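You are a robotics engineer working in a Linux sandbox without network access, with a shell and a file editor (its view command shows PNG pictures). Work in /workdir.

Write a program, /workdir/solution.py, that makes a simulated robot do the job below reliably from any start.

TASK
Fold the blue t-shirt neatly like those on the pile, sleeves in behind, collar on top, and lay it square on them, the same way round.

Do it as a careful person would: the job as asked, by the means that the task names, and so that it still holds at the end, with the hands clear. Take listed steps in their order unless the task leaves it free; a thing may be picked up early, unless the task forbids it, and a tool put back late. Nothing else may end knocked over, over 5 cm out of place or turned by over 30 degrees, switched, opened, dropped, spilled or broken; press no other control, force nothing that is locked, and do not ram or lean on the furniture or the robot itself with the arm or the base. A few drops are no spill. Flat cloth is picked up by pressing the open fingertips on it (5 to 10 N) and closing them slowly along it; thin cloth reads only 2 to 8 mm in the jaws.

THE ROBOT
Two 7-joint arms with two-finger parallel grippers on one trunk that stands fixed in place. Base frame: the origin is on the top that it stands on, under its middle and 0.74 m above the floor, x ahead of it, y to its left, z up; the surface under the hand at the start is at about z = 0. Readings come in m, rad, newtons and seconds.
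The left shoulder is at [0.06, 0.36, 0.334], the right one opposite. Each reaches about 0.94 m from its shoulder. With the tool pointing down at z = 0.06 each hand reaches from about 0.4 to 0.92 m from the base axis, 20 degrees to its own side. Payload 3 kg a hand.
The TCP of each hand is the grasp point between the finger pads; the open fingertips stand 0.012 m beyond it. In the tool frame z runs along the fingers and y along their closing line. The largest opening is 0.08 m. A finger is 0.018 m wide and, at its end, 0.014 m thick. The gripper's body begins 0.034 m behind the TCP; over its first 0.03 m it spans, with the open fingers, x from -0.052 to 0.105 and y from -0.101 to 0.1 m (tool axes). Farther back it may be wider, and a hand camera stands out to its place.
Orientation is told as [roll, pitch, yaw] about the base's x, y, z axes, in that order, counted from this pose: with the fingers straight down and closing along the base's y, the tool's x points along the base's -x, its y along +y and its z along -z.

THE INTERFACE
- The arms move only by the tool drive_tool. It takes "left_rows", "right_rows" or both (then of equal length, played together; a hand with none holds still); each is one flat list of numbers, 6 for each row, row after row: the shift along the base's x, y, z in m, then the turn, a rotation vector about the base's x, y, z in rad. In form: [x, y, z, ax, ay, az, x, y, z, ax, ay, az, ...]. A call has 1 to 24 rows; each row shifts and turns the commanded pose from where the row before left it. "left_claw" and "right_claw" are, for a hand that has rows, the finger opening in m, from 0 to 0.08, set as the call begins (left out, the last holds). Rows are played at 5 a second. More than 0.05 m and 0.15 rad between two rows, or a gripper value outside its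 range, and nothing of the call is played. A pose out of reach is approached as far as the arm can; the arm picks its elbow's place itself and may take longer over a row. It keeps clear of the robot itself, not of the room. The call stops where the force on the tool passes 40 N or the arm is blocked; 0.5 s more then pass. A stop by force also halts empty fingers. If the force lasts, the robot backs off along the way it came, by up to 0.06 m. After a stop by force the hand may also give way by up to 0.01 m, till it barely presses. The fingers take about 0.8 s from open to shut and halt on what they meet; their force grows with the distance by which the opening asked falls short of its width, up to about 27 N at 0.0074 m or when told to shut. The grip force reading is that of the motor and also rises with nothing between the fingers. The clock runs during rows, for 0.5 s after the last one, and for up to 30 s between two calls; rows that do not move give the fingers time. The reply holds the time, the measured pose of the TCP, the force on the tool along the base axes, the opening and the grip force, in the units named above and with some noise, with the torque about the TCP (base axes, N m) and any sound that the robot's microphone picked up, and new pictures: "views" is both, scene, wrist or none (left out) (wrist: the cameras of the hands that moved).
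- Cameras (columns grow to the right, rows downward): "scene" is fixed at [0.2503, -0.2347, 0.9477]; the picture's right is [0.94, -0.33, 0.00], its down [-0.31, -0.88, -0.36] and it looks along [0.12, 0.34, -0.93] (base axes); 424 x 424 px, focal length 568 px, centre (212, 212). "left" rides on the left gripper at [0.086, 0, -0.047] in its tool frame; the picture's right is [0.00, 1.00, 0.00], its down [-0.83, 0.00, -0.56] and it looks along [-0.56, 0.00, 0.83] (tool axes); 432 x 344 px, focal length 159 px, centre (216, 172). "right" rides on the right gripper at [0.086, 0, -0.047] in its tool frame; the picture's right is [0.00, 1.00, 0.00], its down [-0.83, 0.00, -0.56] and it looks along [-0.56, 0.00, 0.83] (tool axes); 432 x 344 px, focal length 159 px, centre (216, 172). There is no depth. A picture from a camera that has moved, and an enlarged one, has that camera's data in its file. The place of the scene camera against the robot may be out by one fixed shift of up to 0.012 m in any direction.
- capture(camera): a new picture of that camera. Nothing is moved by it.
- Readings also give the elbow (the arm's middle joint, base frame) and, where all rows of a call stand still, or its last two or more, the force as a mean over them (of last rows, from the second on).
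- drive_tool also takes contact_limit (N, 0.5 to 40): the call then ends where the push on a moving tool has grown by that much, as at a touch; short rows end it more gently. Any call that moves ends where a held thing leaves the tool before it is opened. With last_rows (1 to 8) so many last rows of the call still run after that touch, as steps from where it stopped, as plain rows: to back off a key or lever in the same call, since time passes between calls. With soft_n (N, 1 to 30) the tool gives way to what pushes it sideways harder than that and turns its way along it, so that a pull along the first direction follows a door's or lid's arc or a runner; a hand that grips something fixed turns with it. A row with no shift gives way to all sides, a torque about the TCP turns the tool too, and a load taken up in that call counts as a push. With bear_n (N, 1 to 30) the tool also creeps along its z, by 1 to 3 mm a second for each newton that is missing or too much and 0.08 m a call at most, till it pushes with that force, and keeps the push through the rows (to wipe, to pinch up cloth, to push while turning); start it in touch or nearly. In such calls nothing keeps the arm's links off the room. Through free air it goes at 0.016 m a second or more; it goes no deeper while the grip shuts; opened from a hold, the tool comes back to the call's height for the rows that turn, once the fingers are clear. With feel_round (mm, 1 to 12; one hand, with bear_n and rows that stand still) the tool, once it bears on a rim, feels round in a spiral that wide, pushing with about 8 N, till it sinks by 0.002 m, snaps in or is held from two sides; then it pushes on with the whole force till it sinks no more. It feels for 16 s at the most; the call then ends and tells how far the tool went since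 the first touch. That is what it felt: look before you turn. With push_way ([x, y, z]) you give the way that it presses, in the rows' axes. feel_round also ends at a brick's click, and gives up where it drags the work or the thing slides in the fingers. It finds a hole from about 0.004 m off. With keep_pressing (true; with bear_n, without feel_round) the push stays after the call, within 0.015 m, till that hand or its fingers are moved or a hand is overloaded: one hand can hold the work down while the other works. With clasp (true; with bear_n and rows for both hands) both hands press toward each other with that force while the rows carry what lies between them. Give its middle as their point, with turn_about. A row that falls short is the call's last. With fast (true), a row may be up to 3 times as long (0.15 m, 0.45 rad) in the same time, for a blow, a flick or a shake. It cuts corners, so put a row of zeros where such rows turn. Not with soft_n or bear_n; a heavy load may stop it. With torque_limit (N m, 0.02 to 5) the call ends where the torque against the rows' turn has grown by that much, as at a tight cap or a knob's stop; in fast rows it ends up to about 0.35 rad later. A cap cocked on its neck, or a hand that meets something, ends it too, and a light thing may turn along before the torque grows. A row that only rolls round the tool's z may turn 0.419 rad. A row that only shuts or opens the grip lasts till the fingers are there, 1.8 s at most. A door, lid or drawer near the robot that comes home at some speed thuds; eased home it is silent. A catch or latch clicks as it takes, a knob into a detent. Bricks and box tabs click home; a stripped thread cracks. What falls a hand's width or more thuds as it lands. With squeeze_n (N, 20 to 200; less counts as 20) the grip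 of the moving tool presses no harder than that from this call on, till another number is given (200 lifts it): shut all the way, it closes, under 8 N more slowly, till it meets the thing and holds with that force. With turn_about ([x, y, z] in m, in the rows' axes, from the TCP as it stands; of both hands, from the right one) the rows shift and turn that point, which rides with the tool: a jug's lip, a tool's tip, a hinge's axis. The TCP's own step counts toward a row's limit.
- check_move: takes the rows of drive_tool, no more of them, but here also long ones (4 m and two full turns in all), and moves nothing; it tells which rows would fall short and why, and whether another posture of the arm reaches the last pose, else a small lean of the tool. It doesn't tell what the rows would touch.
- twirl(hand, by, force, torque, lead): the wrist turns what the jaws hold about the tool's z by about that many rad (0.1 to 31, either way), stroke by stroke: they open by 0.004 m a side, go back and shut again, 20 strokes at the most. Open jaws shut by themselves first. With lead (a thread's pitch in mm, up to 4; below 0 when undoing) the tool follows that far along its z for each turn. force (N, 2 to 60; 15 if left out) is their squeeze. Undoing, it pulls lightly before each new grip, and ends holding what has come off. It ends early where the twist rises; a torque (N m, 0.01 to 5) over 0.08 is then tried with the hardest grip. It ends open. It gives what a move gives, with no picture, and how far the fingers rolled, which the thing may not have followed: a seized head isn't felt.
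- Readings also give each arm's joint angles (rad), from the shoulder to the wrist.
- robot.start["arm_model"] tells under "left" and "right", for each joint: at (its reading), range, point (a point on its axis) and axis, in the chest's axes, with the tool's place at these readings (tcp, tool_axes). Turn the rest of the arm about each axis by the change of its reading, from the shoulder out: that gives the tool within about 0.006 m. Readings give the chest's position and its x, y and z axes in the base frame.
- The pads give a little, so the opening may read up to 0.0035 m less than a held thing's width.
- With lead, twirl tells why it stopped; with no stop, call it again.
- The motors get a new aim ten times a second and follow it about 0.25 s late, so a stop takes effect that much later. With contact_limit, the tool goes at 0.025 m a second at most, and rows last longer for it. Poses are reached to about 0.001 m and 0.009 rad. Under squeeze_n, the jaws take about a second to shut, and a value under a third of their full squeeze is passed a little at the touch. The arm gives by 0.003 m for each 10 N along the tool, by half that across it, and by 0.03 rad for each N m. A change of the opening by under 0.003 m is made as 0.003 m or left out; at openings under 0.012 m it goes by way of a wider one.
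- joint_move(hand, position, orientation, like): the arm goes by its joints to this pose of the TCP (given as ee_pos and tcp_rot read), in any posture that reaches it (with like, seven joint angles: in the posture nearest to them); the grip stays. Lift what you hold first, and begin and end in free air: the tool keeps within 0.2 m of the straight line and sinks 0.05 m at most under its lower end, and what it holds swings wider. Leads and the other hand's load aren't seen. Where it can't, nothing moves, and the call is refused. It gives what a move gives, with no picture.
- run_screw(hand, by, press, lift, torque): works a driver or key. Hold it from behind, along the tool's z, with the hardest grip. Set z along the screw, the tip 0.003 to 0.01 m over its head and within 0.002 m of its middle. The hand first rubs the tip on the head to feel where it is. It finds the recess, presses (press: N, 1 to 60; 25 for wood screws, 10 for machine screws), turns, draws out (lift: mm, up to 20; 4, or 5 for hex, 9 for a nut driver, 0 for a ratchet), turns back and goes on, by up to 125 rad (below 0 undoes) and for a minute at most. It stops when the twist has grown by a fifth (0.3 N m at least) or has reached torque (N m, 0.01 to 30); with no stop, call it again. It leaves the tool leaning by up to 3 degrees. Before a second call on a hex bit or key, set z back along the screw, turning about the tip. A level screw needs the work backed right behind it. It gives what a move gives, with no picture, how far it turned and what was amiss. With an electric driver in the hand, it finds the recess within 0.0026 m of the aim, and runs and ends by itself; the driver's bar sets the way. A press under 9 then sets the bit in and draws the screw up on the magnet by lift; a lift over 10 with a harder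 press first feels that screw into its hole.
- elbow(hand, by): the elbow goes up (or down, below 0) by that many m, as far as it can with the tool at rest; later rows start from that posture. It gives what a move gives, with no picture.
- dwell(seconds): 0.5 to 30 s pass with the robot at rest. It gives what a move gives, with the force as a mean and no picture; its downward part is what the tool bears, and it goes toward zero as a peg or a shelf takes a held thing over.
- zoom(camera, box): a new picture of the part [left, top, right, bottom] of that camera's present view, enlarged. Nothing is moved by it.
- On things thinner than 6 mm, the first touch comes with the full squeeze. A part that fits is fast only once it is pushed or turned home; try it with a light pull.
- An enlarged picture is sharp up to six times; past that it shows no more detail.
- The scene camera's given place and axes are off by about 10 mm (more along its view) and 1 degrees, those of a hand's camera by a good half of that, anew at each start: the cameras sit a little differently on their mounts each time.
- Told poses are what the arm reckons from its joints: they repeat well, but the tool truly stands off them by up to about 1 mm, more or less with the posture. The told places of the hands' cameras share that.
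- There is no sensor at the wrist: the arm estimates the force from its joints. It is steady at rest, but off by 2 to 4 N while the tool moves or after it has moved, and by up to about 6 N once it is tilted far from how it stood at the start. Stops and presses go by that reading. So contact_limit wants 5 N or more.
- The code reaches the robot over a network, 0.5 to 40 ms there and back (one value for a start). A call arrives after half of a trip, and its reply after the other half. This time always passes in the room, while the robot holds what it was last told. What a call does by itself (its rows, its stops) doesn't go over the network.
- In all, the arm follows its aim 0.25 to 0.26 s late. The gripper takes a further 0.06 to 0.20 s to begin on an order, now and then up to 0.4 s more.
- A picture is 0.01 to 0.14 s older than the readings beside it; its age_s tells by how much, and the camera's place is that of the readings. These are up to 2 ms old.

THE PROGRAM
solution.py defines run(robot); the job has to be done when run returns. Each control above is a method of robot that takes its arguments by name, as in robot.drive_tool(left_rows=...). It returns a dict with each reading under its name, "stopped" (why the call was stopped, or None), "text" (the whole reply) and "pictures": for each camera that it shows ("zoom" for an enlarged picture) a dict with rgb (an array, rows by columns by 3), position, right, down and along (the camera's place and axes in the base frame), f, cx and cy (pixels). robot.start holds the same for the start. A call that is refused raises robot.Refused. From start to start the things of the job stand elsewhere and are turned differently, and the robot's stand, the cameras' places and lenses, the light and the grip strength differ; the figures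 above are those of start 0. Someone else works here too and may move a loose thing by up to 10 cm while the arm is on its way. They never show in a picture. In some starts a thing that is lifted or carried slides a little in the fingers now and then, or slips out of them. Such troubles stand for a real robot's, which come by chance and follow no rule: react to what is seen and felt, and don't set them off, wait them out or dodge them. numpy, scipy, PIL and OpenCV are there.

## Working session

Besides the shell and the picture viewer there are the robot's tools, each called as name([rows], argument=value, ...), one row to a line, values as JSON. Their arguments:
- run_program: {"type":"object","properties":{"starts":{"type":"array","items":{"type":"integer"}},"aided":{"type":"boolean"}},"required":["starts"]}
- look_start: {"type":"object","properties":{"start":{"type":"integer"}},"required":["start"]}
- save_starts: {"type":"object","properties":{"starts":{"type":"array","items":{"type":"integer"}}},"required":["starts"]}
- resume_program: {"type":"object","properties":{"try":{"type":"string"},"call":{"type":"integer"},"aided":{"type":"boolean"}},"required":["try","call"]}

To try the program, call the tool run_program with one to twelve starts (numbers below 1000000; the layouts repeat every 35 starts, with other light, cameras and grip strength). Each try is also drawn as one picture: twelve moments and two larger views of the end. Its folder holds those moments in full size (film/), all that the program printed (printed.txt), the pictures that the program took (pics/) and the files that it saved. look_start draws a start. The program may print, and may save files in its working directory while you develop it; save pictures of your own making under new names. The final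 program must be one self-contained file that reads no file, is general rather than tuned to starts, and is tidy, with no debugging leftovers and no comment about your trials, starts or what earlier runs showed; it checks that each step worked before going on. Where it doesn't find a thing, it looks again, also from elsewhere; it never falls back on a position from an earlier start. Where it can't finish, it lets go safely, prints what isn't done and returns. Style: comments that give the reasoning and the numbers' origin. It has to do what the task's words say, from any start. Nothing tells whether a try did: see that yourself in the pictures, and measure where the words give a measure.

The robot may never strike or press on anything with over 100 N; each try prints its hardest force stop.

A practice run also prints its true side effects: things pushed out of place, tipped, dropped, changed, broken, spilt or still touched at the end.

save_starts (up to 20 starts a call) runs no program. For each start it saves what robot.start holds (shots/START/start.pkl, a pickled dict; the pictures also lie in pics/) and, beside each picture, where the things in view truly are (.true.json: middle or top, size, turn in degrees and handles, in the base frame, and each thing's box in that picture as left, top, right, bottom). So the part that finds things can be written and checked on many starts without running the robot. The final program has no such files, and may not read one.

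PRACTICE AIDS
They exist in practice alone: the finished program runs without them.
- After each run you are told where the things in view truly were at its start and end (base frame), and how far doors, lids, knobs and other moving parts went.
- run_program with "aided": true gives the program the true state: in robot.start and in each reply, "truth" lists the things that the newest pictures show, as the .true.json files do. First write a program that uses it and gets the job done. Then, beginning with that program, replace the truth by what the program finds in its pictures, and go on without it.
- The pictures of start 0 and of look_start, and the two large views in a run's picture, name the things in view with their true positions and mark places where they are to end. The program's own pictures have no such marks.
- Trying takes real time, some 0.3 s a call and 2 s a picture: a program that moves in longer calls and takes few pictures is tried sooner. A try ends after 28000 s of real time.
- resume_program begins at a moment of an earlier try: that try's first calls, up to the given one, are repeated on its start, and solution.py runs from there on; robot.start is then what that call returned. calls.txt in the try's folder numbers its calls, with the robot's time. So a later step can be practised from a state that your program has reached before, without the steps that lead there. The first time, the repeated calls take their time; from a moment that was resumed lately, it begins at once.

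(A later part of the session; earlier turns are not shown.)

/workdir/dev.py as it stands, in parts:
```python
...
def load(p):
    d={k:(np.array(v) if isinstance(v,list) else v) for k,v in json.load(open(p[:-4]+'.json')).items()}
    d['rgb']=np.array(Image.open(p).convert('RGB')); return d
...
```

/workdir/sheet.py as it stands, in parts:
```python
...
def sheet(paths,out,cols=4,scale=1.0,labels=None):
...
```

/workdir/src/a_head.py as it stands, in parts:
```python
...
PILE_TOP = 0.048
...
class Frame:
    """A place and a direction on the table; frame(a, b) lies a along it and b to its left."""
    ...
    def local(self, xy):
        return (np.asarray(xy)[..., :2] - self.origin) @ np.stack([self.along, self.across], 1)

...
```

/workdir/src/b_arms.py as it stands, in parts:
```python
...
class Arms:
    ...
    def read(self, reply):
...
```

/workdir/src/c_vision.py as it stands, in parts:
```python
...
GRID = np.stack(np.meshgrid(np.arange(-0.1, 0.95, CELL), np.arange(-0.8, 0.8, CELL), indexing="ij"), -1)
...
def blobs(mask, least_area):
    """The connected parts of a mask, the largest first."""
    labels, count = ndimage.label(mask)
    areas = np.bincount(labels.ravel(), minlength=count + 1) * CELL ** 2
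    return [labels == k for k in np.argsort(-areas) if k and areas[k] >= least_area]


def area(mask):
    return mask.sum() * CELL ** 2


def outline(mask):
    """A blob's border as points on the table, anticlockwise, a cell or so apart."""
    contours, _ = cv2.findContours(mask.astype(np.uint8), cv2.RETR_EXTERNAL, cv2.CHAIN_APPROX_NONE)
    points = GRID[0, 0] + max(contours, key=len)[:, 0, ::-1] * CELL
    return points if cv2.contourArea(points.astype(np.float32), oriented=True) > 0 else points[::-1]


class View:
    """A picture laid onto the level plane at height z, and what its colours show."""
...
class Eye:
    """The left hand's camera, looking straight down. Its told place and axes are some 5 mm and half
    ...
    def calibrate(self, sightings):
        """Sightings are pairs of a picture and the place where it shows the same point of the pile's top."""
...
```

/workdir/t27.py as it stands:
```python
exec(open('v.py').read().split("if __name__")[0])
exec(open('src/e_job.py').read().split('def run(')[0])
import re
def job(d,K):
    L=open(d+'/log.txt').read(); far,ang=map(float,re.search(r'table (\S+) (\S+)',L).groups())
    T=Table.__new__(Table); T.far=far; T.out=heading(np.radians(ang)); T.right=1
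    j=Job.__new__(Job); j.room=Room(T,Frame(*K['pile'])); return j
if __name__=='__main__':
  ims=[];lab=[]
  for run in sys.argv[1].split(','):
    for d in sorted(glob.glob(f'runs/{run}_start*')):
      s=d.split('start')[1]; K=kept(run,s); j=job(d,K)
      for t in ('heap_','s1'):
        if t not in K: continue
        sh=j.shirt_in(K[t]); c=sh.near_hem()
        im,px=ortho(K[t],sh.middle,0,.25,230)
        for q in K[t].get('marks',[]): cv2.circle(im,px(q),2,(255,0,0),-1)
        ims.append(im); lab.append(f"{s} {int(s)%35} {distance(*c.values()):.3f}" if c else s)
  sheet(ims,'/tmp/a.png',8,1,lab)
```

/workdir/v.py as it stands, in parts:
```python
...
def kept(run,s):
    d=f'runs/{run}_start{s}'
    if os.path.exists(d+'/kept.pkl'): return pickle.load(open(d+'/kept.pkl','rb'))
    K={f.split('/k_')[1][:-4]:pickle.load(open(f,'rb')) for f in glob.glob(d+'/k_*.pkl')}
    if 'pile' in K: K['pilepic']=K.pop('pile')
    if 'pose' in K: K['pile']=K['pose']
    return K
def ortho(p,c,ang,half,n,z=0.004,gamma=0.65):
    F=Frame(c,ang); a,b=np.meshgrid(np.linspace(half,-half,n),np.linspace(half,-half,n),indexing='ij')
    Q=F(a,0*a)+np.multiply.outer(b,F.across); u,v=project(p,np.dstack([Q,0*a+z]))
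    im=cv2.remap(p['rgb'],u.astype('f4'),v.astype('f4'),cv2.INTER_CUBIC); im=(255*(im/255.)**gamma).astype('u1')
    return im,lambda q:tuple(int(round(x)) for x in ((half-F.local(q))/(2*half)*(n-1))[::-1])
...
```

```bash
cd /workdir; cat > t32.py <<'EOF'
exec(open('t27.py').read().split("if __name__=='__main__':\n  ims")[0])
ims=[];lab=[]
for a in sys.argv[1:]:
    run,s=a.split(':'); d=f'runs/{run}_start{s}'; K=kept(run,s); P=Frame(*K['pile'])
    for f in sorted(glob.glob(d+'/pics/*_zoom.png'))[:5]:
        p=load(f); arcs=View(p,PILE_TOP).arcs&(np.abs(P.local(GRID))<.09).all(-1)
        im,px=ortho(p,P.origin,P.angle,.13,300,z=PILE_TOP)
        if arcs.any():
            for q in outline(arcs): cv2.circle(im,px(q),1,(0,255,0),-1)
        ims.append(im); lab.append(f"{s} {area(arcs)*1e4:.0f} {(P.local(GRID[arcs].mean(0))*1000).round() if arcs.any() else ''}")
sheet(ims,'/tmp/a.png',5,1,lab)
EOF
python3 t32.py 020:1664 020:1542 019:1477 019:1483
```

```text
(no output)
```

View /tmp/a.png

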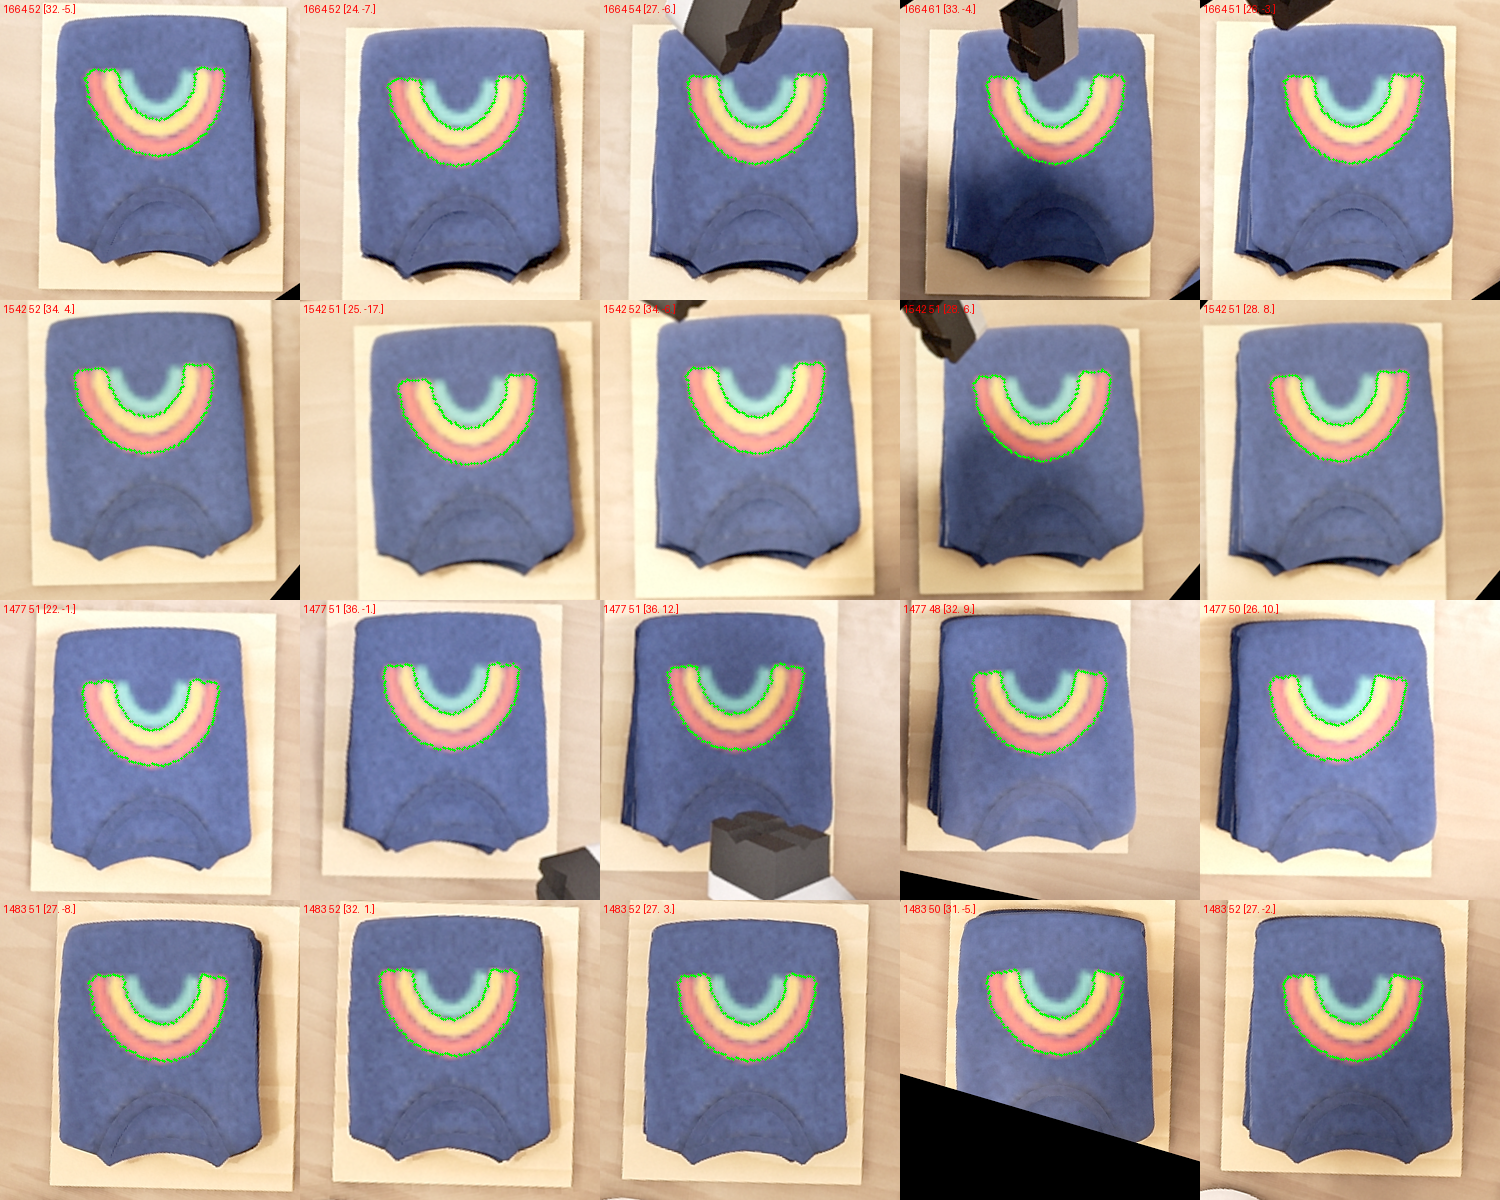

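```bash
cd /workdir; cat > t33.py <<'EOF'
exec(open('t27.py').read().split("if __name__=='__main__':\n  ims")[0])
log=lambda *a:0
R={}
for d in sorted(glob.glob('runs/01[89]_start*')+glob.glob('runs/020_start*')):
    run,s=d[5:8],d.split('start')[1]; K=kept(run,s); P=Frame(*K['pile']); S=[];old=[]
    if s=='1306': continue
    for f in sorted(glob.glob(d+'/pics/*_zoom.png'))[:5]:
        p=load(f); arcs=View(p,PILE_TOP).arcs&(np.abs(P.local(GRID))<.09).all(-1); b=blobs(arcs,.0035)
        if b: S.append((p,GRID[b[0]].mean(0),area(b[0]),area(arcs)))
    A=np.array([x[2] for x in S]); ok=np.abs(A/np.median(A)-1)<.08
    e=Eye(None); e.calibrate([x[:2] for x,o in zip(S,ok) if o])
    print(s,int(s)%35,(A*1e4).round(),(np.array([x[3] for x in S])*1e4-A*1e4).round(),ok.sum(),(e.error*1000).round())
EOF
python3 t33.py 2>&1 | sed 's/\. / /g' | cut -c1-120
```

```text
1270 10 [54 55 55 55 55.] [0 0 0 0 0.] 5 [-7 -5  9 -3 -1  6.]
1277 17 [54 53 54 54 54.] [0 0 0 0 0.] 5 [  3   0 -10  -6   2  -3.]
1324 29 [53 54 54 53 54.] [0 0 0 0 0.] 5 [-7  4 14 -0 -1 -2.]
1333 3 [52 52 52 50 52.] [0 0 0 0 0.] 5 [-4 -1  4 -1 -7 -9.]
1357 27 [54 55 55 54 53.] [0 0 0 0 0.] 5 [  3 -11 -10   6   4   1.]
1373 8 [52 51 52 52 52.] [0 0 0 0 0.] 5 [ 5  3 -6 -1  1 -7.]
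1385 20 [51 53 53 51 52.] [0 0 0 0 0.] 5 [-0  8 -8 -6 -0 -8.]
1414 14 [53 55 54 53 54.] [0 0 0 0 0.] 5 [-10   2   6   1  -9   2.]
1421 21 [53 55 55 53 54.] [0 0 0 0 0.] 5 [-11  10   8   1  -6   3.]
1435 0 [51 52 52 49 52.] [0 0 0 0 0.] 5 [ -1   9  13   1   0 -13.]
1459 24 [51 52 52 50 52.] [0 0 0 0 0.] 5 [  2   7   3   1  -5 -12.]
1472 2 [52 52 52 53 53.] [0 0 0 0 0.] 5 [ 2  9 -9  1 -0 -6.]
1477 7 [51 51 51 48 50.] [0 0 0 0 0.] 5 [-14  -4   3  -3   3 -17.]
1478 8 [52 52 53 52 53.] [0 0 0 0 0.] 5 [-0 -0 -1  2  0 -9.]
1481 11 [51 51 51 50 52.] [0 0 0 0 0.] 5 [ -2   0  -2  -9   2 -14.]
1482 12 [52 52 52 50 51.] [0 0 0 0 0.] 5 [-3 -8 12 -3  1 -7.]
1483 13 [51 52 52 50 52.] [0 0 0 0 0.] 5 [-12   2  -3   2  -2  -9.]
1487 17 [52 52 52 51 52.] [0 0 0 0 0.] 5 [-2  1 -2 -1  2 -8.]
1489 19 [51 50 47 66 50.] [0 0 0 0 0.] 4 [-23  -8  -5   5  -7 -19.]
1493 23 [52 53 53 52 53.] [0 0 0 0 0.] 5 [-13   1   1   4  -2   9.]
1497 27 [51 51 51 50 51.] [0 0 0 0 0.] 5 [  1   6   2  -7  -1 -17.]
1498 28 [51 52 52 50 52.] [0 0 0 0 0.] 5 [ 5  2  2 -6  1 -3.]
1501 31 [53 54 54 52 53.] [0 0 0 0 0.] 5 [-4 -1 -3  1 -2 -2.]
1542 2 [52 51 52 51 51.] [0 0 0 0 0.] 5 [  5  -5  -0  -1  -7 -11.]
1559 19 [53 53 54 65 53.] [0 0 0 0 0.] 4 [ 7  3 -2 -2 11 -8.]
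1563 23 [52 51 53 53 52.] [0 0 0 0 0.] 5 [  5 -12   4   5  -0   4.]
1577 2 [53 53 54 54 54.] [0 0 0 0 0.] 5 [ 6 -2  0 -1  0 -2.]
1585 10 [53 52 54 51 53.] [0 0 0 0 0.] 5 [  7 -10  -6  -5   3  -4.]
1594 19 [53 51 52 51 53.] [ 0  0  1 10  0.] 5 [ 9  4 -7  0 -1 -9.]
1612 2 [53 53 53 53 54.] [0 0 0 0 0.] 5 [-1 -0  7  6  0 -9.]
1613 3 [50 50 50 48 51.] [0 0 0 0 0.] 5 [ -7  -0  -2  -2   0 -12.]
1629 19 [51 51 52 61 52.] [0 0 0 0 0.] 4 [-2  1  8 -4 -0 -9.]
1645 0 [53 55 55 54 55.] [0 0 0 0 0.] 5 [ 2  9 10  2 -3  4.]
1647 2 [52 52 53 54 52.] [0 0 0 0 0.] 5 [-11  -5 -10   5   5 -10.]
1664 19 [52 52 52 52 51.] [0 0 1 9 0.] 5 [ 7 -5 -6  3  3 -7.]
```

```bash
cd /workdir; cat build.sh; wc -l src/*.py; cat src/a_head.py src/b_arms.py
```

```text
#!/bin/bash
# usage: build.sh dev-tail.py
cd /workdir/src; cat a_head.py b_arms.py c_vision.py d_plan.py e_job.py z_dev.py $1 > ../solution.py; cd /tmp; python3 -c "exec(open('/workdir/solution.py').read())"
   86 src/a_head.py
  195 src/b_arms.py
   59 src/base.py
  314 src/c_vision.py
  116 src/d_plan.py
  408 src/e_job.py
   30 src/exp1.py
   43 src/exp2.py
   68 src/exp3.py
   18 src/exp4.py
   41 src/h1.py
    4 src/x10.py
    4 src/x11.py
    3 src/x12.py
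   12 src/x13.py
   29 src/x5.py
   19 src/x6.py
   26 src/x7.py
    7 src/x8.py
    4 src/x9.py
   33 src/z_dev.py
 1519 total
"""Fold a crumpled t-shirt and lay it on the pile of folded ones."""
from collections import Counter
from contextlib import suppress

import cv2
import numpy as np
from scipy import ndimage
from scipy.optimize import least_squares
from scipy.spatial.transform import Rotation

HANDS = ("left", "right")
SIDE = {"left": 1.0, "right": -1.0}
OTHER = {"left": "right", "right": "left"}
UP = np.array([0.0, 0.0, 1.0])
QUARTER = np.pi / 2

# The robot, from its description.
SHOULDER = {"left": np.array([0.06, 0.36]), "right": np.array([0.06, -0.36])}
MAST = np.array([0.01, 0.0])          # foot of the camera mast between the arms
CAMERA_AT = np.array([0.086, 0.0, -0.047])
CAMERA_AXES = np.array([[0.0, 1.0, 0.0], [-0.827, 0.0, -0.562], [-0.562, 0.0, 0.827]]).T
TOOL_DOWN = np.diag([-1.0, 1.0, -1.0])   # the tool's axes at roll = pitch = yaw = 0

# The garment, measured in pictures of it lying flat (m). "Along" counts from the hem.
LENGTH = 0.435
HALF_WIDTH = 0.157
PILE_SIZE = np.array([0.229, 0.189])  # a folded shirt, along and across
PILE_TOP = 0.048
FOLD = 0.088                          # the side folds, from the middle line
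HALF_COLLAR = 0.0535                  # the collar's two points, from the middle line


class Trouble(Exception):
    """A step did not come out as meant."""


class Stopped(Trouble):
    """The robot ended a move by itself."""


def unit(v):
    return v / np.linalg.norm(v)


def heading(angle):
    return np.array([np.cos(angle), np.sin(angle)])


def bearing(v):
    return np.arctan2(v[1], v[0])


def left_of(v):
    return np.array([-v[1], v[0]])


def distance(xy, place):
    return np.linalg.norm(xy - place, axis=-1)


def wrap(angle):
    return (angle + np.pi) % (2 * np.pi) - np.pi


def at(xy, z):
    return np.array([xy[0], xy[1], z])


class Frame:
    """A place and a direction on the table; frame(a, b) lies a along it and b to its left."""

    def __init__(self, origin, angle):
        self.origin, self.angle = np.asarray(origin, float), float(angle)
        self.along = heading(angle)
        self.across = left_of(self.along)

    def __call__(self, a, b=0.0):
        return self.origin + np.multiply.outer(a, self.along) + np.multiply.outer(b, self.across)

    def local(self, xy):
        return (np.asarray(xy)[..., :2] - self.origin) @ np.stack([self.along, self.across], 1)

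    def __repr__(self):
        return f"({self.origin[0]:.3f}, {self.origin[1]:.3f}) at {np.degrees(self.angle):.0f} deg"


# ---------------------------------------------------------------- arms

def leaned(hand, position, tilt, margin):
    """The tilt (a level rotation vector) with as much lean added as keeps the place in reach.

    The wrist is 0.21 m from the TCP and works from 0.21 to 0.69 m off its shoulder. So it gives way
    outward close to a shoulder or to the mast, and stays behind at full stretch. At the table's
    height the tool stays as upright as it can, so that both fingers touch."""
    z = position[2]
    wrist = position[:2] - 0.2 * left_of(tilt)
    radius = distance(wrist, SHOULDER[hand])
    nearest = np.interp(z, [0.02, 0.045, 0.25, 0.35], [0.215, 0.32, 0.33, 0.31]) + margin
    farthest = 0.06 + np.sqrt(0.695 ** 2 - min(abs(z - 0.124), 0.6) ** 2) - margin
    lean = (max(nearest - radius, 0) - max(radius - farthest, 0)) * unit(wrist - SHOULDER[hand])
    for post, gap in ((MAST, np.interp(z, [0.03, 0.13], [0.12, 0.21])), (SHOULDER[OTHER[hand]], 0.24 + margin)):
        lean += max(gap - distance(wrist, post), 0) * unit(wrist - post)
    tilt = tilt + left_of(lean) / 0.205
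    return tilt * 1.2 / max(np.linalg.norm(tilt), 1.2)


def lean_together(pair):
    """Where two hands are close, the lean that one needs is shared: toward the other one, which must give way,
    and forward or back, or the cloth between them would be twisted."""
    line = unit(pair["left"][:2] - pair["right"][:2])
    share = np.interp(distance(pair["left"][:2], pair["right"][:2]), [0.25, 0.29], [1.0, 0.0])
    needs = {hand: leaned(hand, point[:3], point[4:], 0.0) - point[4:] for hand, point in pair.items()}
    forward = max((need @ line for need in needs.values()), key=abs)
    for hand, point in pair.items():
        outward = SIDE[hand] * wrist_toward(line)
        pushed = max(needs[OTHER[hand]] @ outward - max(needs[hand] @ outward, 0), 0)
        point[4:] += share * (pushed * outward + (forward - needs[hand] @ line) * line)


def level_jaws(hand, place, yaw, tilt):
    """The tilt for a pinch. What lean the reach asks for is made about the closing line, so that both fingers touch."""
    lean = leaned(hand, at(place, 0.014), tilt, 0.005) - tilt
    closing = left_of(heading(yaw))
    if abs(lean @ closing) > 0.3 * np.linalg.norm(lean):
        return tilt + closing * np.clip(lean @ lean / (lean @ closing), -0.45, 0.45)
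    return tilt


def way(position, yaw=None, tilt=None):
    """A waypoint: the TCP's place, its yaw and its tilt; what is left out stays as it was."""
    return np.r_[position, np.nan if yaw is None else yaw, (np.nan, np.nan) if tilt is None else tilt]


def wrist_toward(direction):
    """The tilt that brings the wrist this way (a level vector, as long as the angle)."""
    return left_of(direction)


def turned_by(yaw, tilt):
    return Rotation.from_rotvec(np.r_[tilt, 0.0]) * Rotation.from_rotvec(yaw * UP)


def orientation(hand, waypoint, margin=0.0):
    return turned_by(waypoint[3], leaned(hand, waypoint[:3], waypoint[4:], margin))


def underside(hand, waypoint):
    """Points of the fingertips and of the gripper body's lower face at a waypoint."""
    points = [[x, y, -0.034] for x in np.linspace(-0.052, 0.105, 6) for y in np.linspace(-0.1, 0.1, 7)] + [[0.0, 0.0, 0.016]]
    return waypoint[:3] + orientation(hand, waypoint).apply(np.array(points) @ TOOL_DOWN)


def wrist_yaw(hand, xy, yaw):
    """The same yaw, give or take whole turns, nearest to the middle of the last joint's range."""
    middle = bearing(xy - SHOULDER[hand]) - SIDE[hand] * np.pi / 4
    return middle + wrap(yaw - middle)


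def yaws_for(places):
    """Yaws that turn the hands' cameras away from each other; the jaws then close across the pair."""
    pair = bearing(places["left"] - places["right"])
    return {hand: wrist_yaw(hand, places[hand], pair + np.pi * (hand == "left")) for hand in HANDS}


class Arms:
    """Moves through waypoints, and the readings after the last move."""

    def __init__(self, robot):
        self.robot = robot
        self.yaw = {hand: robot.start[hand + "_tcp_rot"][2] for hand in HANDS}
        self.tilt = {hand: np.zeros(2) for hand in HANDS}
        self.read(robot.start)

    def read(self, reply):
        self.position = {hand: np.array(reply[hand + "_ee_pos"]) for hand in HANDS}
        self.rotation = {hand: Rotation.from_euler("xyz", reply[hand + "_tcp_rot"]) for hand in HANDS}
        self.force = {hand: np.array(reply[hand + "_ft_force"]) for hand in HANDS}
        self.opening = {hand: reply[hand + "_opening"] for hand in HANDS}
        for hand in HANDS:
            _, _, z, w = self.rotation[hand].as_quat()
            self.yaw[hand] += wrap(2 * np.arctan2(z, w) - self.yaw[hand])

    def stations(self, paths, step):
        """The waypoints with as many between them as it takes rows; the hands pass theirs together."""
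        found = {hand: [way(self.position[hand], self.yaw[hand], self.tilt[hand])] for hand in paths}
        for k in range(max(map(len, paths.values()))):
            last = {hand: found[hand][-1] for hand in paths}
            goal = {hand: path[min(k, len(path) - 1)] for hand, path in paths.items()}
            goal = {hand: np.where(np.isnan(goal[hand]), last[hand], goal[hand]) for hand in paths}
            count = max(max(distance(goal[hand][:3], last[hand][:3]) / step,
                            distance(goal[hand][3:], last[hand][3:]) / min(6 * step, 0.33)) for hand in paths)
            for hand in paths:
                found[hand] += list(np.linspace(last[hand], goal[hand], max(int(np.ceil(count - 0.01)), 1) + 1)[1:])
        self.tilt.update({hand: found[hand][-1][4:].copy() for hand in paths})
        found = {hand: np.array(found[hand][1:]) for hand in paths}
        if len(paths) == 2:
            for pair in zip(found["left"], found["right"]):
                lean_together(dict(zip(HANDS, pair)))
        return found

    def rows(self, hand, stations, margin=0.0):
        """The rows from the hand's pose through these stations, within the limits of a fast row."""
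        position, rotation = self.position[hand], self.rotation[hand]
        rows = []
        for station in stations:
            shift = station[:3] - position
            turn = (orientation(hand, station, margin) * rotation.inv()).as_rotvec()
            shift *= 0.149 / max(np.linalg.norm(shift), 0.149)
            turn *= 0.44 / max(np.linalg.norm(turn), 0.44)
            rows.append(np.r_[shift, turn])
            position, rotation = position + shift, Rotation.from_rotvec(turn) * rotation
        return np.array(rows)

    def drive(self, rows, claw=None, **order):
        order.update({hand + "_rows": rows[hand].ravel().tolist() for hand in rows})
        if claw is not None:
            order.update({hand + "_claw": claw for hand in rows})
        if any((np.linalg.norm(part.reshape(-1, 2, 3), axis=2) > [0.0499, 0.149]).any() for part in rows.values()):
            order["fast"] = True
        reply = self.robot.drive_tool(**order)
        self.read(reply)
        log_move(self, reply)  # dev
        if reply["stopped"]:
            raise Stopped(reply["stopped"])

    def go(self, paths, step=0.045, claw=None, within=0.008, slack=0.0, **order):
        """Moves the hands through their waypoints, by `step` metres a row at the most.

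        A call ends at a row that falls short. The move then goes on from there with more lean; where that
        does not help, a station that is missed by less than `slack` is passed over."""
        ahead = self.stations(paths, step)
        margin = 0.0
        while len(next(iter(ahead.values()))):
            self.drive({hand: self.rows(hand, ahead[hand][:24], margin) for hand in paths}, claw, **order)
            off = np.max([distance(ahead[hand][:24, :3], self.position[hand]) for hand in paths], 0)
            if off[-1] <= within:
                done = len(off)
            elif margin < 0.05:
                done, margin = off.argmin(), margin + 0.025
            elif off.min() < slack:
                done = off.argmin() + 1
            else:
                raise Trouble(f"a hand fell short by {off.min():.3f} m")
            ahead = {hand: ahead[hand][done:] for hand in paths}

    def travel(self, hand, waypoint):
        """Takes an empty hand through free air, opens it and leaves the arm in its plain posture, elbow up.

        Rows alone would let the first and third joints wind up against each other till one is at its end."""
        out = bearing(waypoint[:2] - SHOULDER[hand])
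        plain = [-SIDE[hand] * out, -0.2, 0.0, 2.1, 0.0, 1.5, SIDE[hand] * (waypoint[3] - out)]
        with suppress(self.robot.Refused):
            reply = self.robot.joint_move(hand=hand, position=waypoint[:3].tolist(), like=[float(j) for j in plain],
                                          orientation=orientation(hand, waypoint).as_euler("xyz").tolist())
            self.yaw[hand], self.tilt[hand] = waypoint[3], waypoint[4:]
            self.read(reply)
            log("joint_move", hand); log_move(self, reply)  # dev
        self.go({hand: [waypoint]}, step=0.08, claw=0.08, within=0.1)

    def foresee(self, paths):
        """What the robot says about going through these waypoints. Nothing moves."""
        rows = {}
        for hand, path in paths.items():
            shifts = np.diff([self.position[hand]] + [point[:3] for point in path], axis=0)
            rotations = [self.rotation[hand]] + [orientation(hand, point) for point in path]
            turns = [(after * before.inv()).as_rotvec() for before, after in zip(rotations, rotations[1:])]
            rows[hand + "_rows"] = np.c_[shifts, turns].ravel().tolist()
        return self.robot.check_move(**rows)["text"]

    def set_jaws(self, opening, hands=HANDS):
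        self.drive({hand: np.zeros((1, 6)) for hand in hands}, opening)

    def holds(self, hand):
        """Empty jaws read 0; a single layer of this cloth reads about a millimetre."""
        return 0.0006 < self.opening[hand] < 0.015

    def span(self):
        """The level line from the right hand to the left one."""
        return (self.position["left"] - self.position["right"])[:2]
```

```bash
cd /workdir; cat src/c_vision.py
```

```text
# ---------------------------------------------------------------- pictures

CELL = 0.002                          # side of a cell of the table's map (m)
GRID = np.stack(np.meshgrid(np.arange(-0.1, 0.95, CELL), np.arange(-0.8, 0.8, CELL), indexing="ij"), -1)


def project(picture, points):
    rays = points - picture["position"]
    depth = np.maximum(rays @ picture["along"], 1e-6)
    return (picture["cx"] + picture["f"] * (rays @ picture["right"]) / depth - 0.5,
            picture["cy"] + picture["f"] * (rays @ picture["down"]) / depth - 0.5)


def cell_of(xy):
    return (np.asarray(xy) - GRID[0, 0]) / CELL


def sample(layer, xy):
    """The values of a map at places on the table."""
    return ndimage.map_coordinates(layer.astype(np.float32), np.moveaxis(cell_of(xy), -1, 0), order=1, mode="nearest")


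def disc(radius):
    n = 2 * int(round(radius / CELL)) + 1
    return cv2.getStructuringElement(cv2.MORPH_ELLIPSE, (n, n))


def opened(mask, radius):
    return cv2.morphologyEx(mask.astype(np.uint8), cv2.MORPH_OPEN, disc(radius)) > 0


def grown(mask, radius):
    return cv2.dilate(mask.astype(np.uint8), disc(radius)) > 0


def blobs(mask, least_area):
    """The connected parts of a mask, the largest first."""
    labels, count = ndimage.label(mask)
    areas = np.bincount(labels.ravel(), minlength=count + 1) * CELL ** 2
    return [labels == k for k in np.argsort(-areas) if k and areas[k] >= least_area]


def area(mask):
    return mask.sum() * CELL ** 2


def outline(mask):
    """A blob's border as points on the table, anticlockwise, a cell or so apart."""
    contours, _ = cv2.findContours(mask.astype(np.uint8), cv2.RETR_EXTERNAL, cv2.CHAIN_APPROX_NONE)
    points = GRID[0, 0] + max(contours, key=len)[:, 0, ::-1] * CELL
    return points if cv2.contourArea(points.astype(np.float32), oriented=True) > 0 else points[::-1]


class View:
    """A picture laid onto the level plane at height z, and what its colours show."""

    def __init__(self, picture, z=0.004):
        self.picture = picture
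        u, v = project(picture, np.dstack([GRID, np.full(GRID.shape[:2], z)]))
        rows, columns = picture["rgb"].shape[:2]
        self.seen = (u >= 0) & (u <= columns - 1) & (v >= 0) & (v <= rows - 1)
        self.rgb = cv2.remap(picture["rgb"].astype(np.float32), u.astype(np.float32), v.astype(np.float32),
                             cv2.INTER_LINEAR, borderMode=cv2.BORDER_REPLICATE)
        r, g, b = np.moveaxis(cv2.GaussianBlur(self.rgb, (0, 0), 0.7), -1, 0)
        # Blue against red reads 0.15 to 0.45 on the cloth, in light and shadow alike, and below -0.08 on
        # wood and floor. The grey robot and the cloth's blurred rim both read about 0, so such a
        # reading counts only right beside true blue.
        blueness = (b - r) / (b + r + 8)
        room = self.seen & (np.linalg.norm(GRID - MAST, axis=-1) > 0.075) & (GRID[..., 0] > 0.02)
        sure = opened(room & (blueness > 0.11) & (b > 0.9 * g), 0.002)
        blue = room & grown(sure, 0.006) & (blueness > -0.03)
        # Colour ratios are taken against the cloth's own, which cancels the camera's cast.
        ratios = np.log((np.dstack([g, g, r]) + 4) / (np.dstack([r, b, b]) + 4))
        ratios -= np.median(ratios[sure], 0) if sure.any() else 0.0
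        # The print's red and yellow arcs are the warm band round its green one. The floor is just as
        # warm, and the band may reach a folded edge: so only bays and holes in the blue count.
        warm = ndimage.binary_fill_holes(~opened(~blue, 0.03)) & (ratios[..., 2] > 0.6)
        green = opened(room & (ratios[..., 0] > 0.02) & (ratios[..., 1] > 0.17), 0.002)
        self.arcs = ndimage.binary_propagation(warm & grown(green, 0.008), mask=warm & grown(green, 0.034))
        self.bare = self.seen & (blueness < -0.05)
        self.cloth = ndimage.binary_fill_holes(blue | grown(self.arcs | green & grown(self.arcs, 0.02), 0.002))


class Table:
    """The table's far and right edges: the lines where the bright wood ends."""

    def __init__(self, view):
        bright = np.log(cv2.GaussianBlur(view.rgb[..., 1], (0, 0), 1.5) + 10)

        def step(normal, distances, stretch):
            """How much brighter it is just inside than just outside of each line."""
            points = distances[:, None, None] * normal + stretch[None, :, None] * left_of(normal)
            rise = sample(bright, points - 0.008 * normal) - sample(bright, points + 0.008 * normal)
            return (np.clip(rise, -0.5, 0.5) * sample(view.seen, points)).mean(1)

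        distances, stretch = np.arange(0.3, 0.85, 0.004), np.arange(-0.35, 0.55, 0.01)
        angles = np.radians(np.arange(-70, 70.1, 1.0))
        steps = np.array([step(heading(a), distances, stretch) for a in angles])
        steps = ndimage.uniform_filter1d(steps, 3, axis=1)
        i, j = np.unravel_index(steps.argmax(), steps.shape)
        self.sure = steps[i, j] > 0.15
        self.out, self.far = heading(angles[i]), distances[j]
        sides = step(-left_of(self.out), distances, np.arange(self.far - 0.25, self.far, 0.01))
        self.right = distances[sides.argmax()] if sides.max() > 0.2 else distances[-1]

    def beyond(self, xy):
        """How far a place lies off the table (below 0: on it)."""
        xy = np.asarray(xy)
        return np.maximum(xy @ self.out - self.far, -xy @ left_of(self.out) - self.right)


def rectangle(mask):
    """The smallest rectangle round a blob: a frame in its middle along its longer side, and its size."""
    middle, size, degrees = cv2.minAreaRect(outline(mask).astype(np.float32))
    longer = int(size[1] > size[0])
    return Frame(middle, np.radians(degrees) + longer * QUARTER), np.array([size[longer], size[1 - longer]]) + CELL


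def find_pile(view, table):
    """The folded shirts: a frame in their middle that points from the collar to the fold, or None.

    They are the blue rectangle with the whole print on it; the print lies toward the fold."""
    best = None
    for blob in blobs(opened(view.cloth & (table.beyond(GRID) < 0.04), 0.012), 0.025):
        frame, size = rectangle(blob)
        arc = blob & view.arcs
        misfit = np.abs(size - PILE_SIZE).max()
        if misfit < 0.04 and area(blob) > 0.8 * size.prod() and area(arc) > 0.001:
            if frame.local(GRID[arc].mean(0))[0] < 0:
                frame = Frame(frame.origin, wrap(frame.angle + np.pi))
            # The collar's two points are lost in the mask, so the middle is counted from the fold.
            frame = Frame(frame((size[0] - PILE_SIZE[0]) / 2), frame.angle)
            if best is None or misfit < best[0]:
                best = (misfit, frame)


class Eye:
    """The left hand's camera, looking straight down. Its told place and axes are some 5 mm and half
    a degree out, which would miss a corner; a few views of one landmark measure that error."""

    def __init__(self, arms):
        self.arms = arms
        self.error = np.zeros(6)      # a turn and a shift in the camera's own axes

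    @staticmethod
    def over(xy, height, yaw=0.0, pitch=0.6):
        """The waypoint that puts the camera there. It looks 0.6 rad off the fingers: straight down at that pitch."""
        tilt = wrist_toward(pitch * heading(yaw))
        position = at(xy, height) - turned_by(yaw, tilt).apply(TOOL_DOWN @ CAMERA_AT)
        return way(position, yaw, tilt)

    def facing(self, xy, height):
        """A waypoint with that place in the middle of what the fingers leave free of the picture."""
        out = xy - SHOULDER["left"]
        radius = np.clip(np.linalg.norm(out), 0.33, 0.53)
        return self.over(SHOULDER["left"] + radius * unit(out), height, bearing(out),
                         0.33 - np.arctan2(np.linalg.norm(out) - radius, height))

    def corrected(self, picture, error):
        axes = np.stack([picture[key] for key in ("right", "down", "along")], 1)
        true_axes = axes @ Rotation.from_rotvec(error[:3]).as_matrix()
        return dict(picture, position=picture["position"] + axes @ error[3:],
                    right=true_axes[:, 0], down=true_axes[:, 1], along=true_axes[:, 2])

    def picture(self, hand="left", region=None):
        """A picture, enlarged on the points of `region` if these are given."""
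        robot = self.arms.robot
        picture = robot.capture(camera=hand)["pictures"][hand] if region is None else None
        if region is not None:
            lens = robot.start["pictures"][hand]
            tool = self.arms.rotation[hand].as_matrix() @ TOOL_DOWN
            axes = tool @ CAMERA_AXES
            u, v = project(dict(lens, position=self.arms.position[hand] + tool @ CAMERA_AT,
                                right=axes[:, 0], down=axes[:, 1], along=axes[:, 2]), region)
            rows, columns = lens["rgb"].shape[:2]
            box = np.clip([u.min(), v.min(), u.max(), v.max()], [0, 0, 40, 40], [columns - 40, rows - 40, columns, rows])
            picture = robot.zoom(camera=hand, box=[int(b) for b in box])["pictures"]["zoom"]
        picture = {key: np.asarray(value) if isinstance(value, list) else value for key, value in picture.items()}
        return self.corrected(picture, self.error) if hand == "left" else picture

    def calibrate(self, sightings):
        """Sightings are pairs of a picture and the place where it shows the same point of the pile's top."""
        pixels = [project(picture, at(xy, PILE_TOP)) for picture, xy in sightings]

        def misfit(x):
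            seen = [np.subtract(project(self.corrected(picture, x[:6]), at(x[6:], PILE_TOP)), pixel) / picture["f"]
                    for (picture, _), pixel in zip(sightings, pixels)]
            # A sighting is good to 0.001 rad; the mount to 0.01 rad and 0.005 m.
            return np.r_[np.ravel(seen) / 0.001, x[:3] / 0.01, x[3:6] / 0.005]

        fit = least_squares(misfit, np.r_[np.zeros(6), np.median([xy for _, xy in sightings], 0)], loss="soft_l1", x_scale=0.01)
        self.error = fit.x[:6]
        log("calibration", fit.x.round(4))  # dev


def square(xy, half, z=0.0):
    return np.array([at(xy + half * np.array([i, j]), z) for i in (-1, 1) for j in (-1, 1)])


def chest_of(arcs):
    """A frame on the print that points away from the collar: the arcs are widest across the shirt and open downward."""
    found = blobs(arcs, 0.0035)     # the whole print covers 0.005 m2
    if not found:
        return None
    points = GRID[found[0]]
    middle = points.mean(0)
    frame = Frame(middle, bearing(np.linalg.svd(points - middle, full_matrices=False)[2][1]))
    a, b = frame.local(points).T
    return frame if np.mean(a * b ** 2) > 0 else Frame(middle, wrap(frame.angle + np.pi))


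class Shirt:
    """The shirt as one view shows it, and the places on it that the steps need."""

    def __init__(self, view, mask):
        self.mask, self.arcs = mask, mask & view.arcs
        self.cells, self.border = GRID[mask], outline(mask)
        self.middle = self.cells.mean(0)
        self.chest = chest_of(self.arcs)

    def inside(self, tip, radius):
        """The middle of the cloth near a point of its border."""
        return self.cells[distance(self.cells, tip) < radius].mean(0)

    def far_tips(self):
        """The two corners at a heap's ends. Of corners about equally far apart, those with more room from the mast win."""
        points = self.border
        outermost = points[(points @ heading(np.radians(np.arange(360)))).argmax(0)]
        votes = (distance(points[:, None], outermost[None]) < 0.006).sum(1)     # the degrees that the hull turns there
        near = distance(points[:, None], points[None]) < 0.012
        corners = points[(votes >= min(20, np.median(votes[votes > 0]) * 4)) & (votes == (near * votes).max(1))]
        room = distance(corners, MAST)
        merit = distance(corners[:, None], corners[None]) + 0.25 * (room[:, None] + room[None])
        ends = corners[list(np.unravel_index(merit.argmax(), merit.shape))]
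        return dict(zip(HANDS, ends[np.argsort(-ends[:, 1])]))

    def corner(self, frame, end, side):
        """The corner at one end (+1, -1) of a frame and on one side of it."""
        a, b = (frame.local(self.border) * [end, side]).T
        return self.border[np.argmax(np.where(a > a.max() - 0.09, a + b, -np.inf))]

    def near_hem(self):
        """The corners of the hem where it faces the robot: a straight edge as long as the shirt is wide. Or None."""
        for angle in np.radians([0, 25, -25]):
            corners = {hand: self.corner(Frame(self.middle, angle), -1, SIDE[hand]) for hand in HANDS}
            line = corners["left"] - corners["right"]
            edge = corners["right"] + np.linspace(0.1, 0.9, 17)[:, None] * line
            gaps = distance(edge[:, None], self.border[None]).min(1)
            if abs(np.linalg.norm(line) - 2 * HALF_WIDTH + 0.007) < 0.03 and gaps.max() < 0.025:
                return corners
        return None

    def is_laid_out(self):
        """Whether it lies face up at its full length, with the hem away from the robot."""
        if self.chest is None or not -1.0 < self.chest.angle < 1.9:
            return False
        a = self.chest.local(self.cells)[:, 0]
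        return -0.15 < a.min() < -0.08 and a.max() > 0.24      # the print is 0.12 m below the collar

    def collar(self):
        """A frame at the top of the collar that points to the hem, counted from the collar's right point."""
        a, b = self.chest.local(self.border).T
        left, right = (self.border[np.argmin(np.where(np.abs(s * b - 0.055) < 0.045, a, np.inf))] for s in (1, -1))
        frame = Frame(right + HALF_COLLAR * unit(left - right), bearing(left - right) - QUARTER)
        if abs(distance(left, right) - 2 * HALF_COLLAR) < 0.025 and abs(wrap(frame.angle - self.chest.angle)) < 0.4:
            return frame
        return Frame(self.chest(a.min()), self.chest.angle)

    def shoulder_point(self):
        """Where to pinch the shoulder on the right fold's line, and how far that is below the top of the collar."""
        collar = self.collar()
        a, b = collar.local(self.cells).T
        side = max(-FOLD, b[(a > 0.03) & (a < 0.07)].min() + 0.008)     # the edge, if it is folded there already
        down = a[np.abs(b - side) < 0.004].min() + 0.025
        return collar(down, side), down

    def hem_point(self, lying, flap):
        """A frame on the hem, `flap` from its right corner, pointing off the shirt.

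        A corner that is tucked in, or hangs over the table's edge, lies where hem and side would meet."""
        seen = Frame(self.corner(lying, 1, -1), lying.angle)
        a, b = seen.local(self.cells).T
        steps = np.arange(0.045, 0.115, 0.01)
        hem = [a[np.abs(b - k) < 0.002].max(initial=-1.0) for k in steps]
        side = [b[np.abs(a + k) < 0.002].min(initial=1.0) for k in steps]
        if np.abs(hem + side).max() > 0.1:
            raise Trouble("the hem does not show")
        hem, side = np.polyfit(steps, hem, 1), np.polyfit(-steps, side, 1)
        hidden = np.clip(np.polyval(side, hem[1]) / (1 - side[0] * hem[0]), -0.045, 0.0)
        edge = Frame(seen(np.polyval(hem, hidden), hidden), seen.angle - np.arctan(hem[0]))
        return Frame(edge(0.0, flap), edge.angle)

    def strip(self):
        """With the sides folded in: a frame at the top of the collar along the middle line, and the two edges
        as seen from it, every 2 cm from the shoulders to the hem. A sleeve's tip that peeps out does not shift the line."""
        frame = self.chest
        for _ in range(2):
            a, b = frame.local(self.cells).T
            along = np.arange(a.min() + 0.04, a.max() - 0.05, 0.02)
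            edges = np.array([np.percentile(b[np.abs(a - k) < 0.005], [0, 100]) for k in along])
            smooth = ndimage.grey_opening(edges * [-1, 1], size=(5, 1), mode="nearest") * [-1, 1]
            slope, offset = np.polyfit(along, smooth.mean(1), 1)
            frame = Frame(frame(a.min(), offset + slope * a.min()), frame.angle + slope)
        return frame, edges - (offset + slope * along)[:, None]

    def is_strip(self):
        """Whether the sides are folded in evenly, to the pile's width or a little less, with the print about in the middle."""
        frame, edges = self.strip()
        outward = edges * [-1, 1]
        return (0.055 < outward.min() and 0.072 < np.median(outward) and outward.max() < PILE_SIZE[1] / 2 + 0.008
                and abs(frame.local(self.chest.origin)[1]) < 0.03)
```

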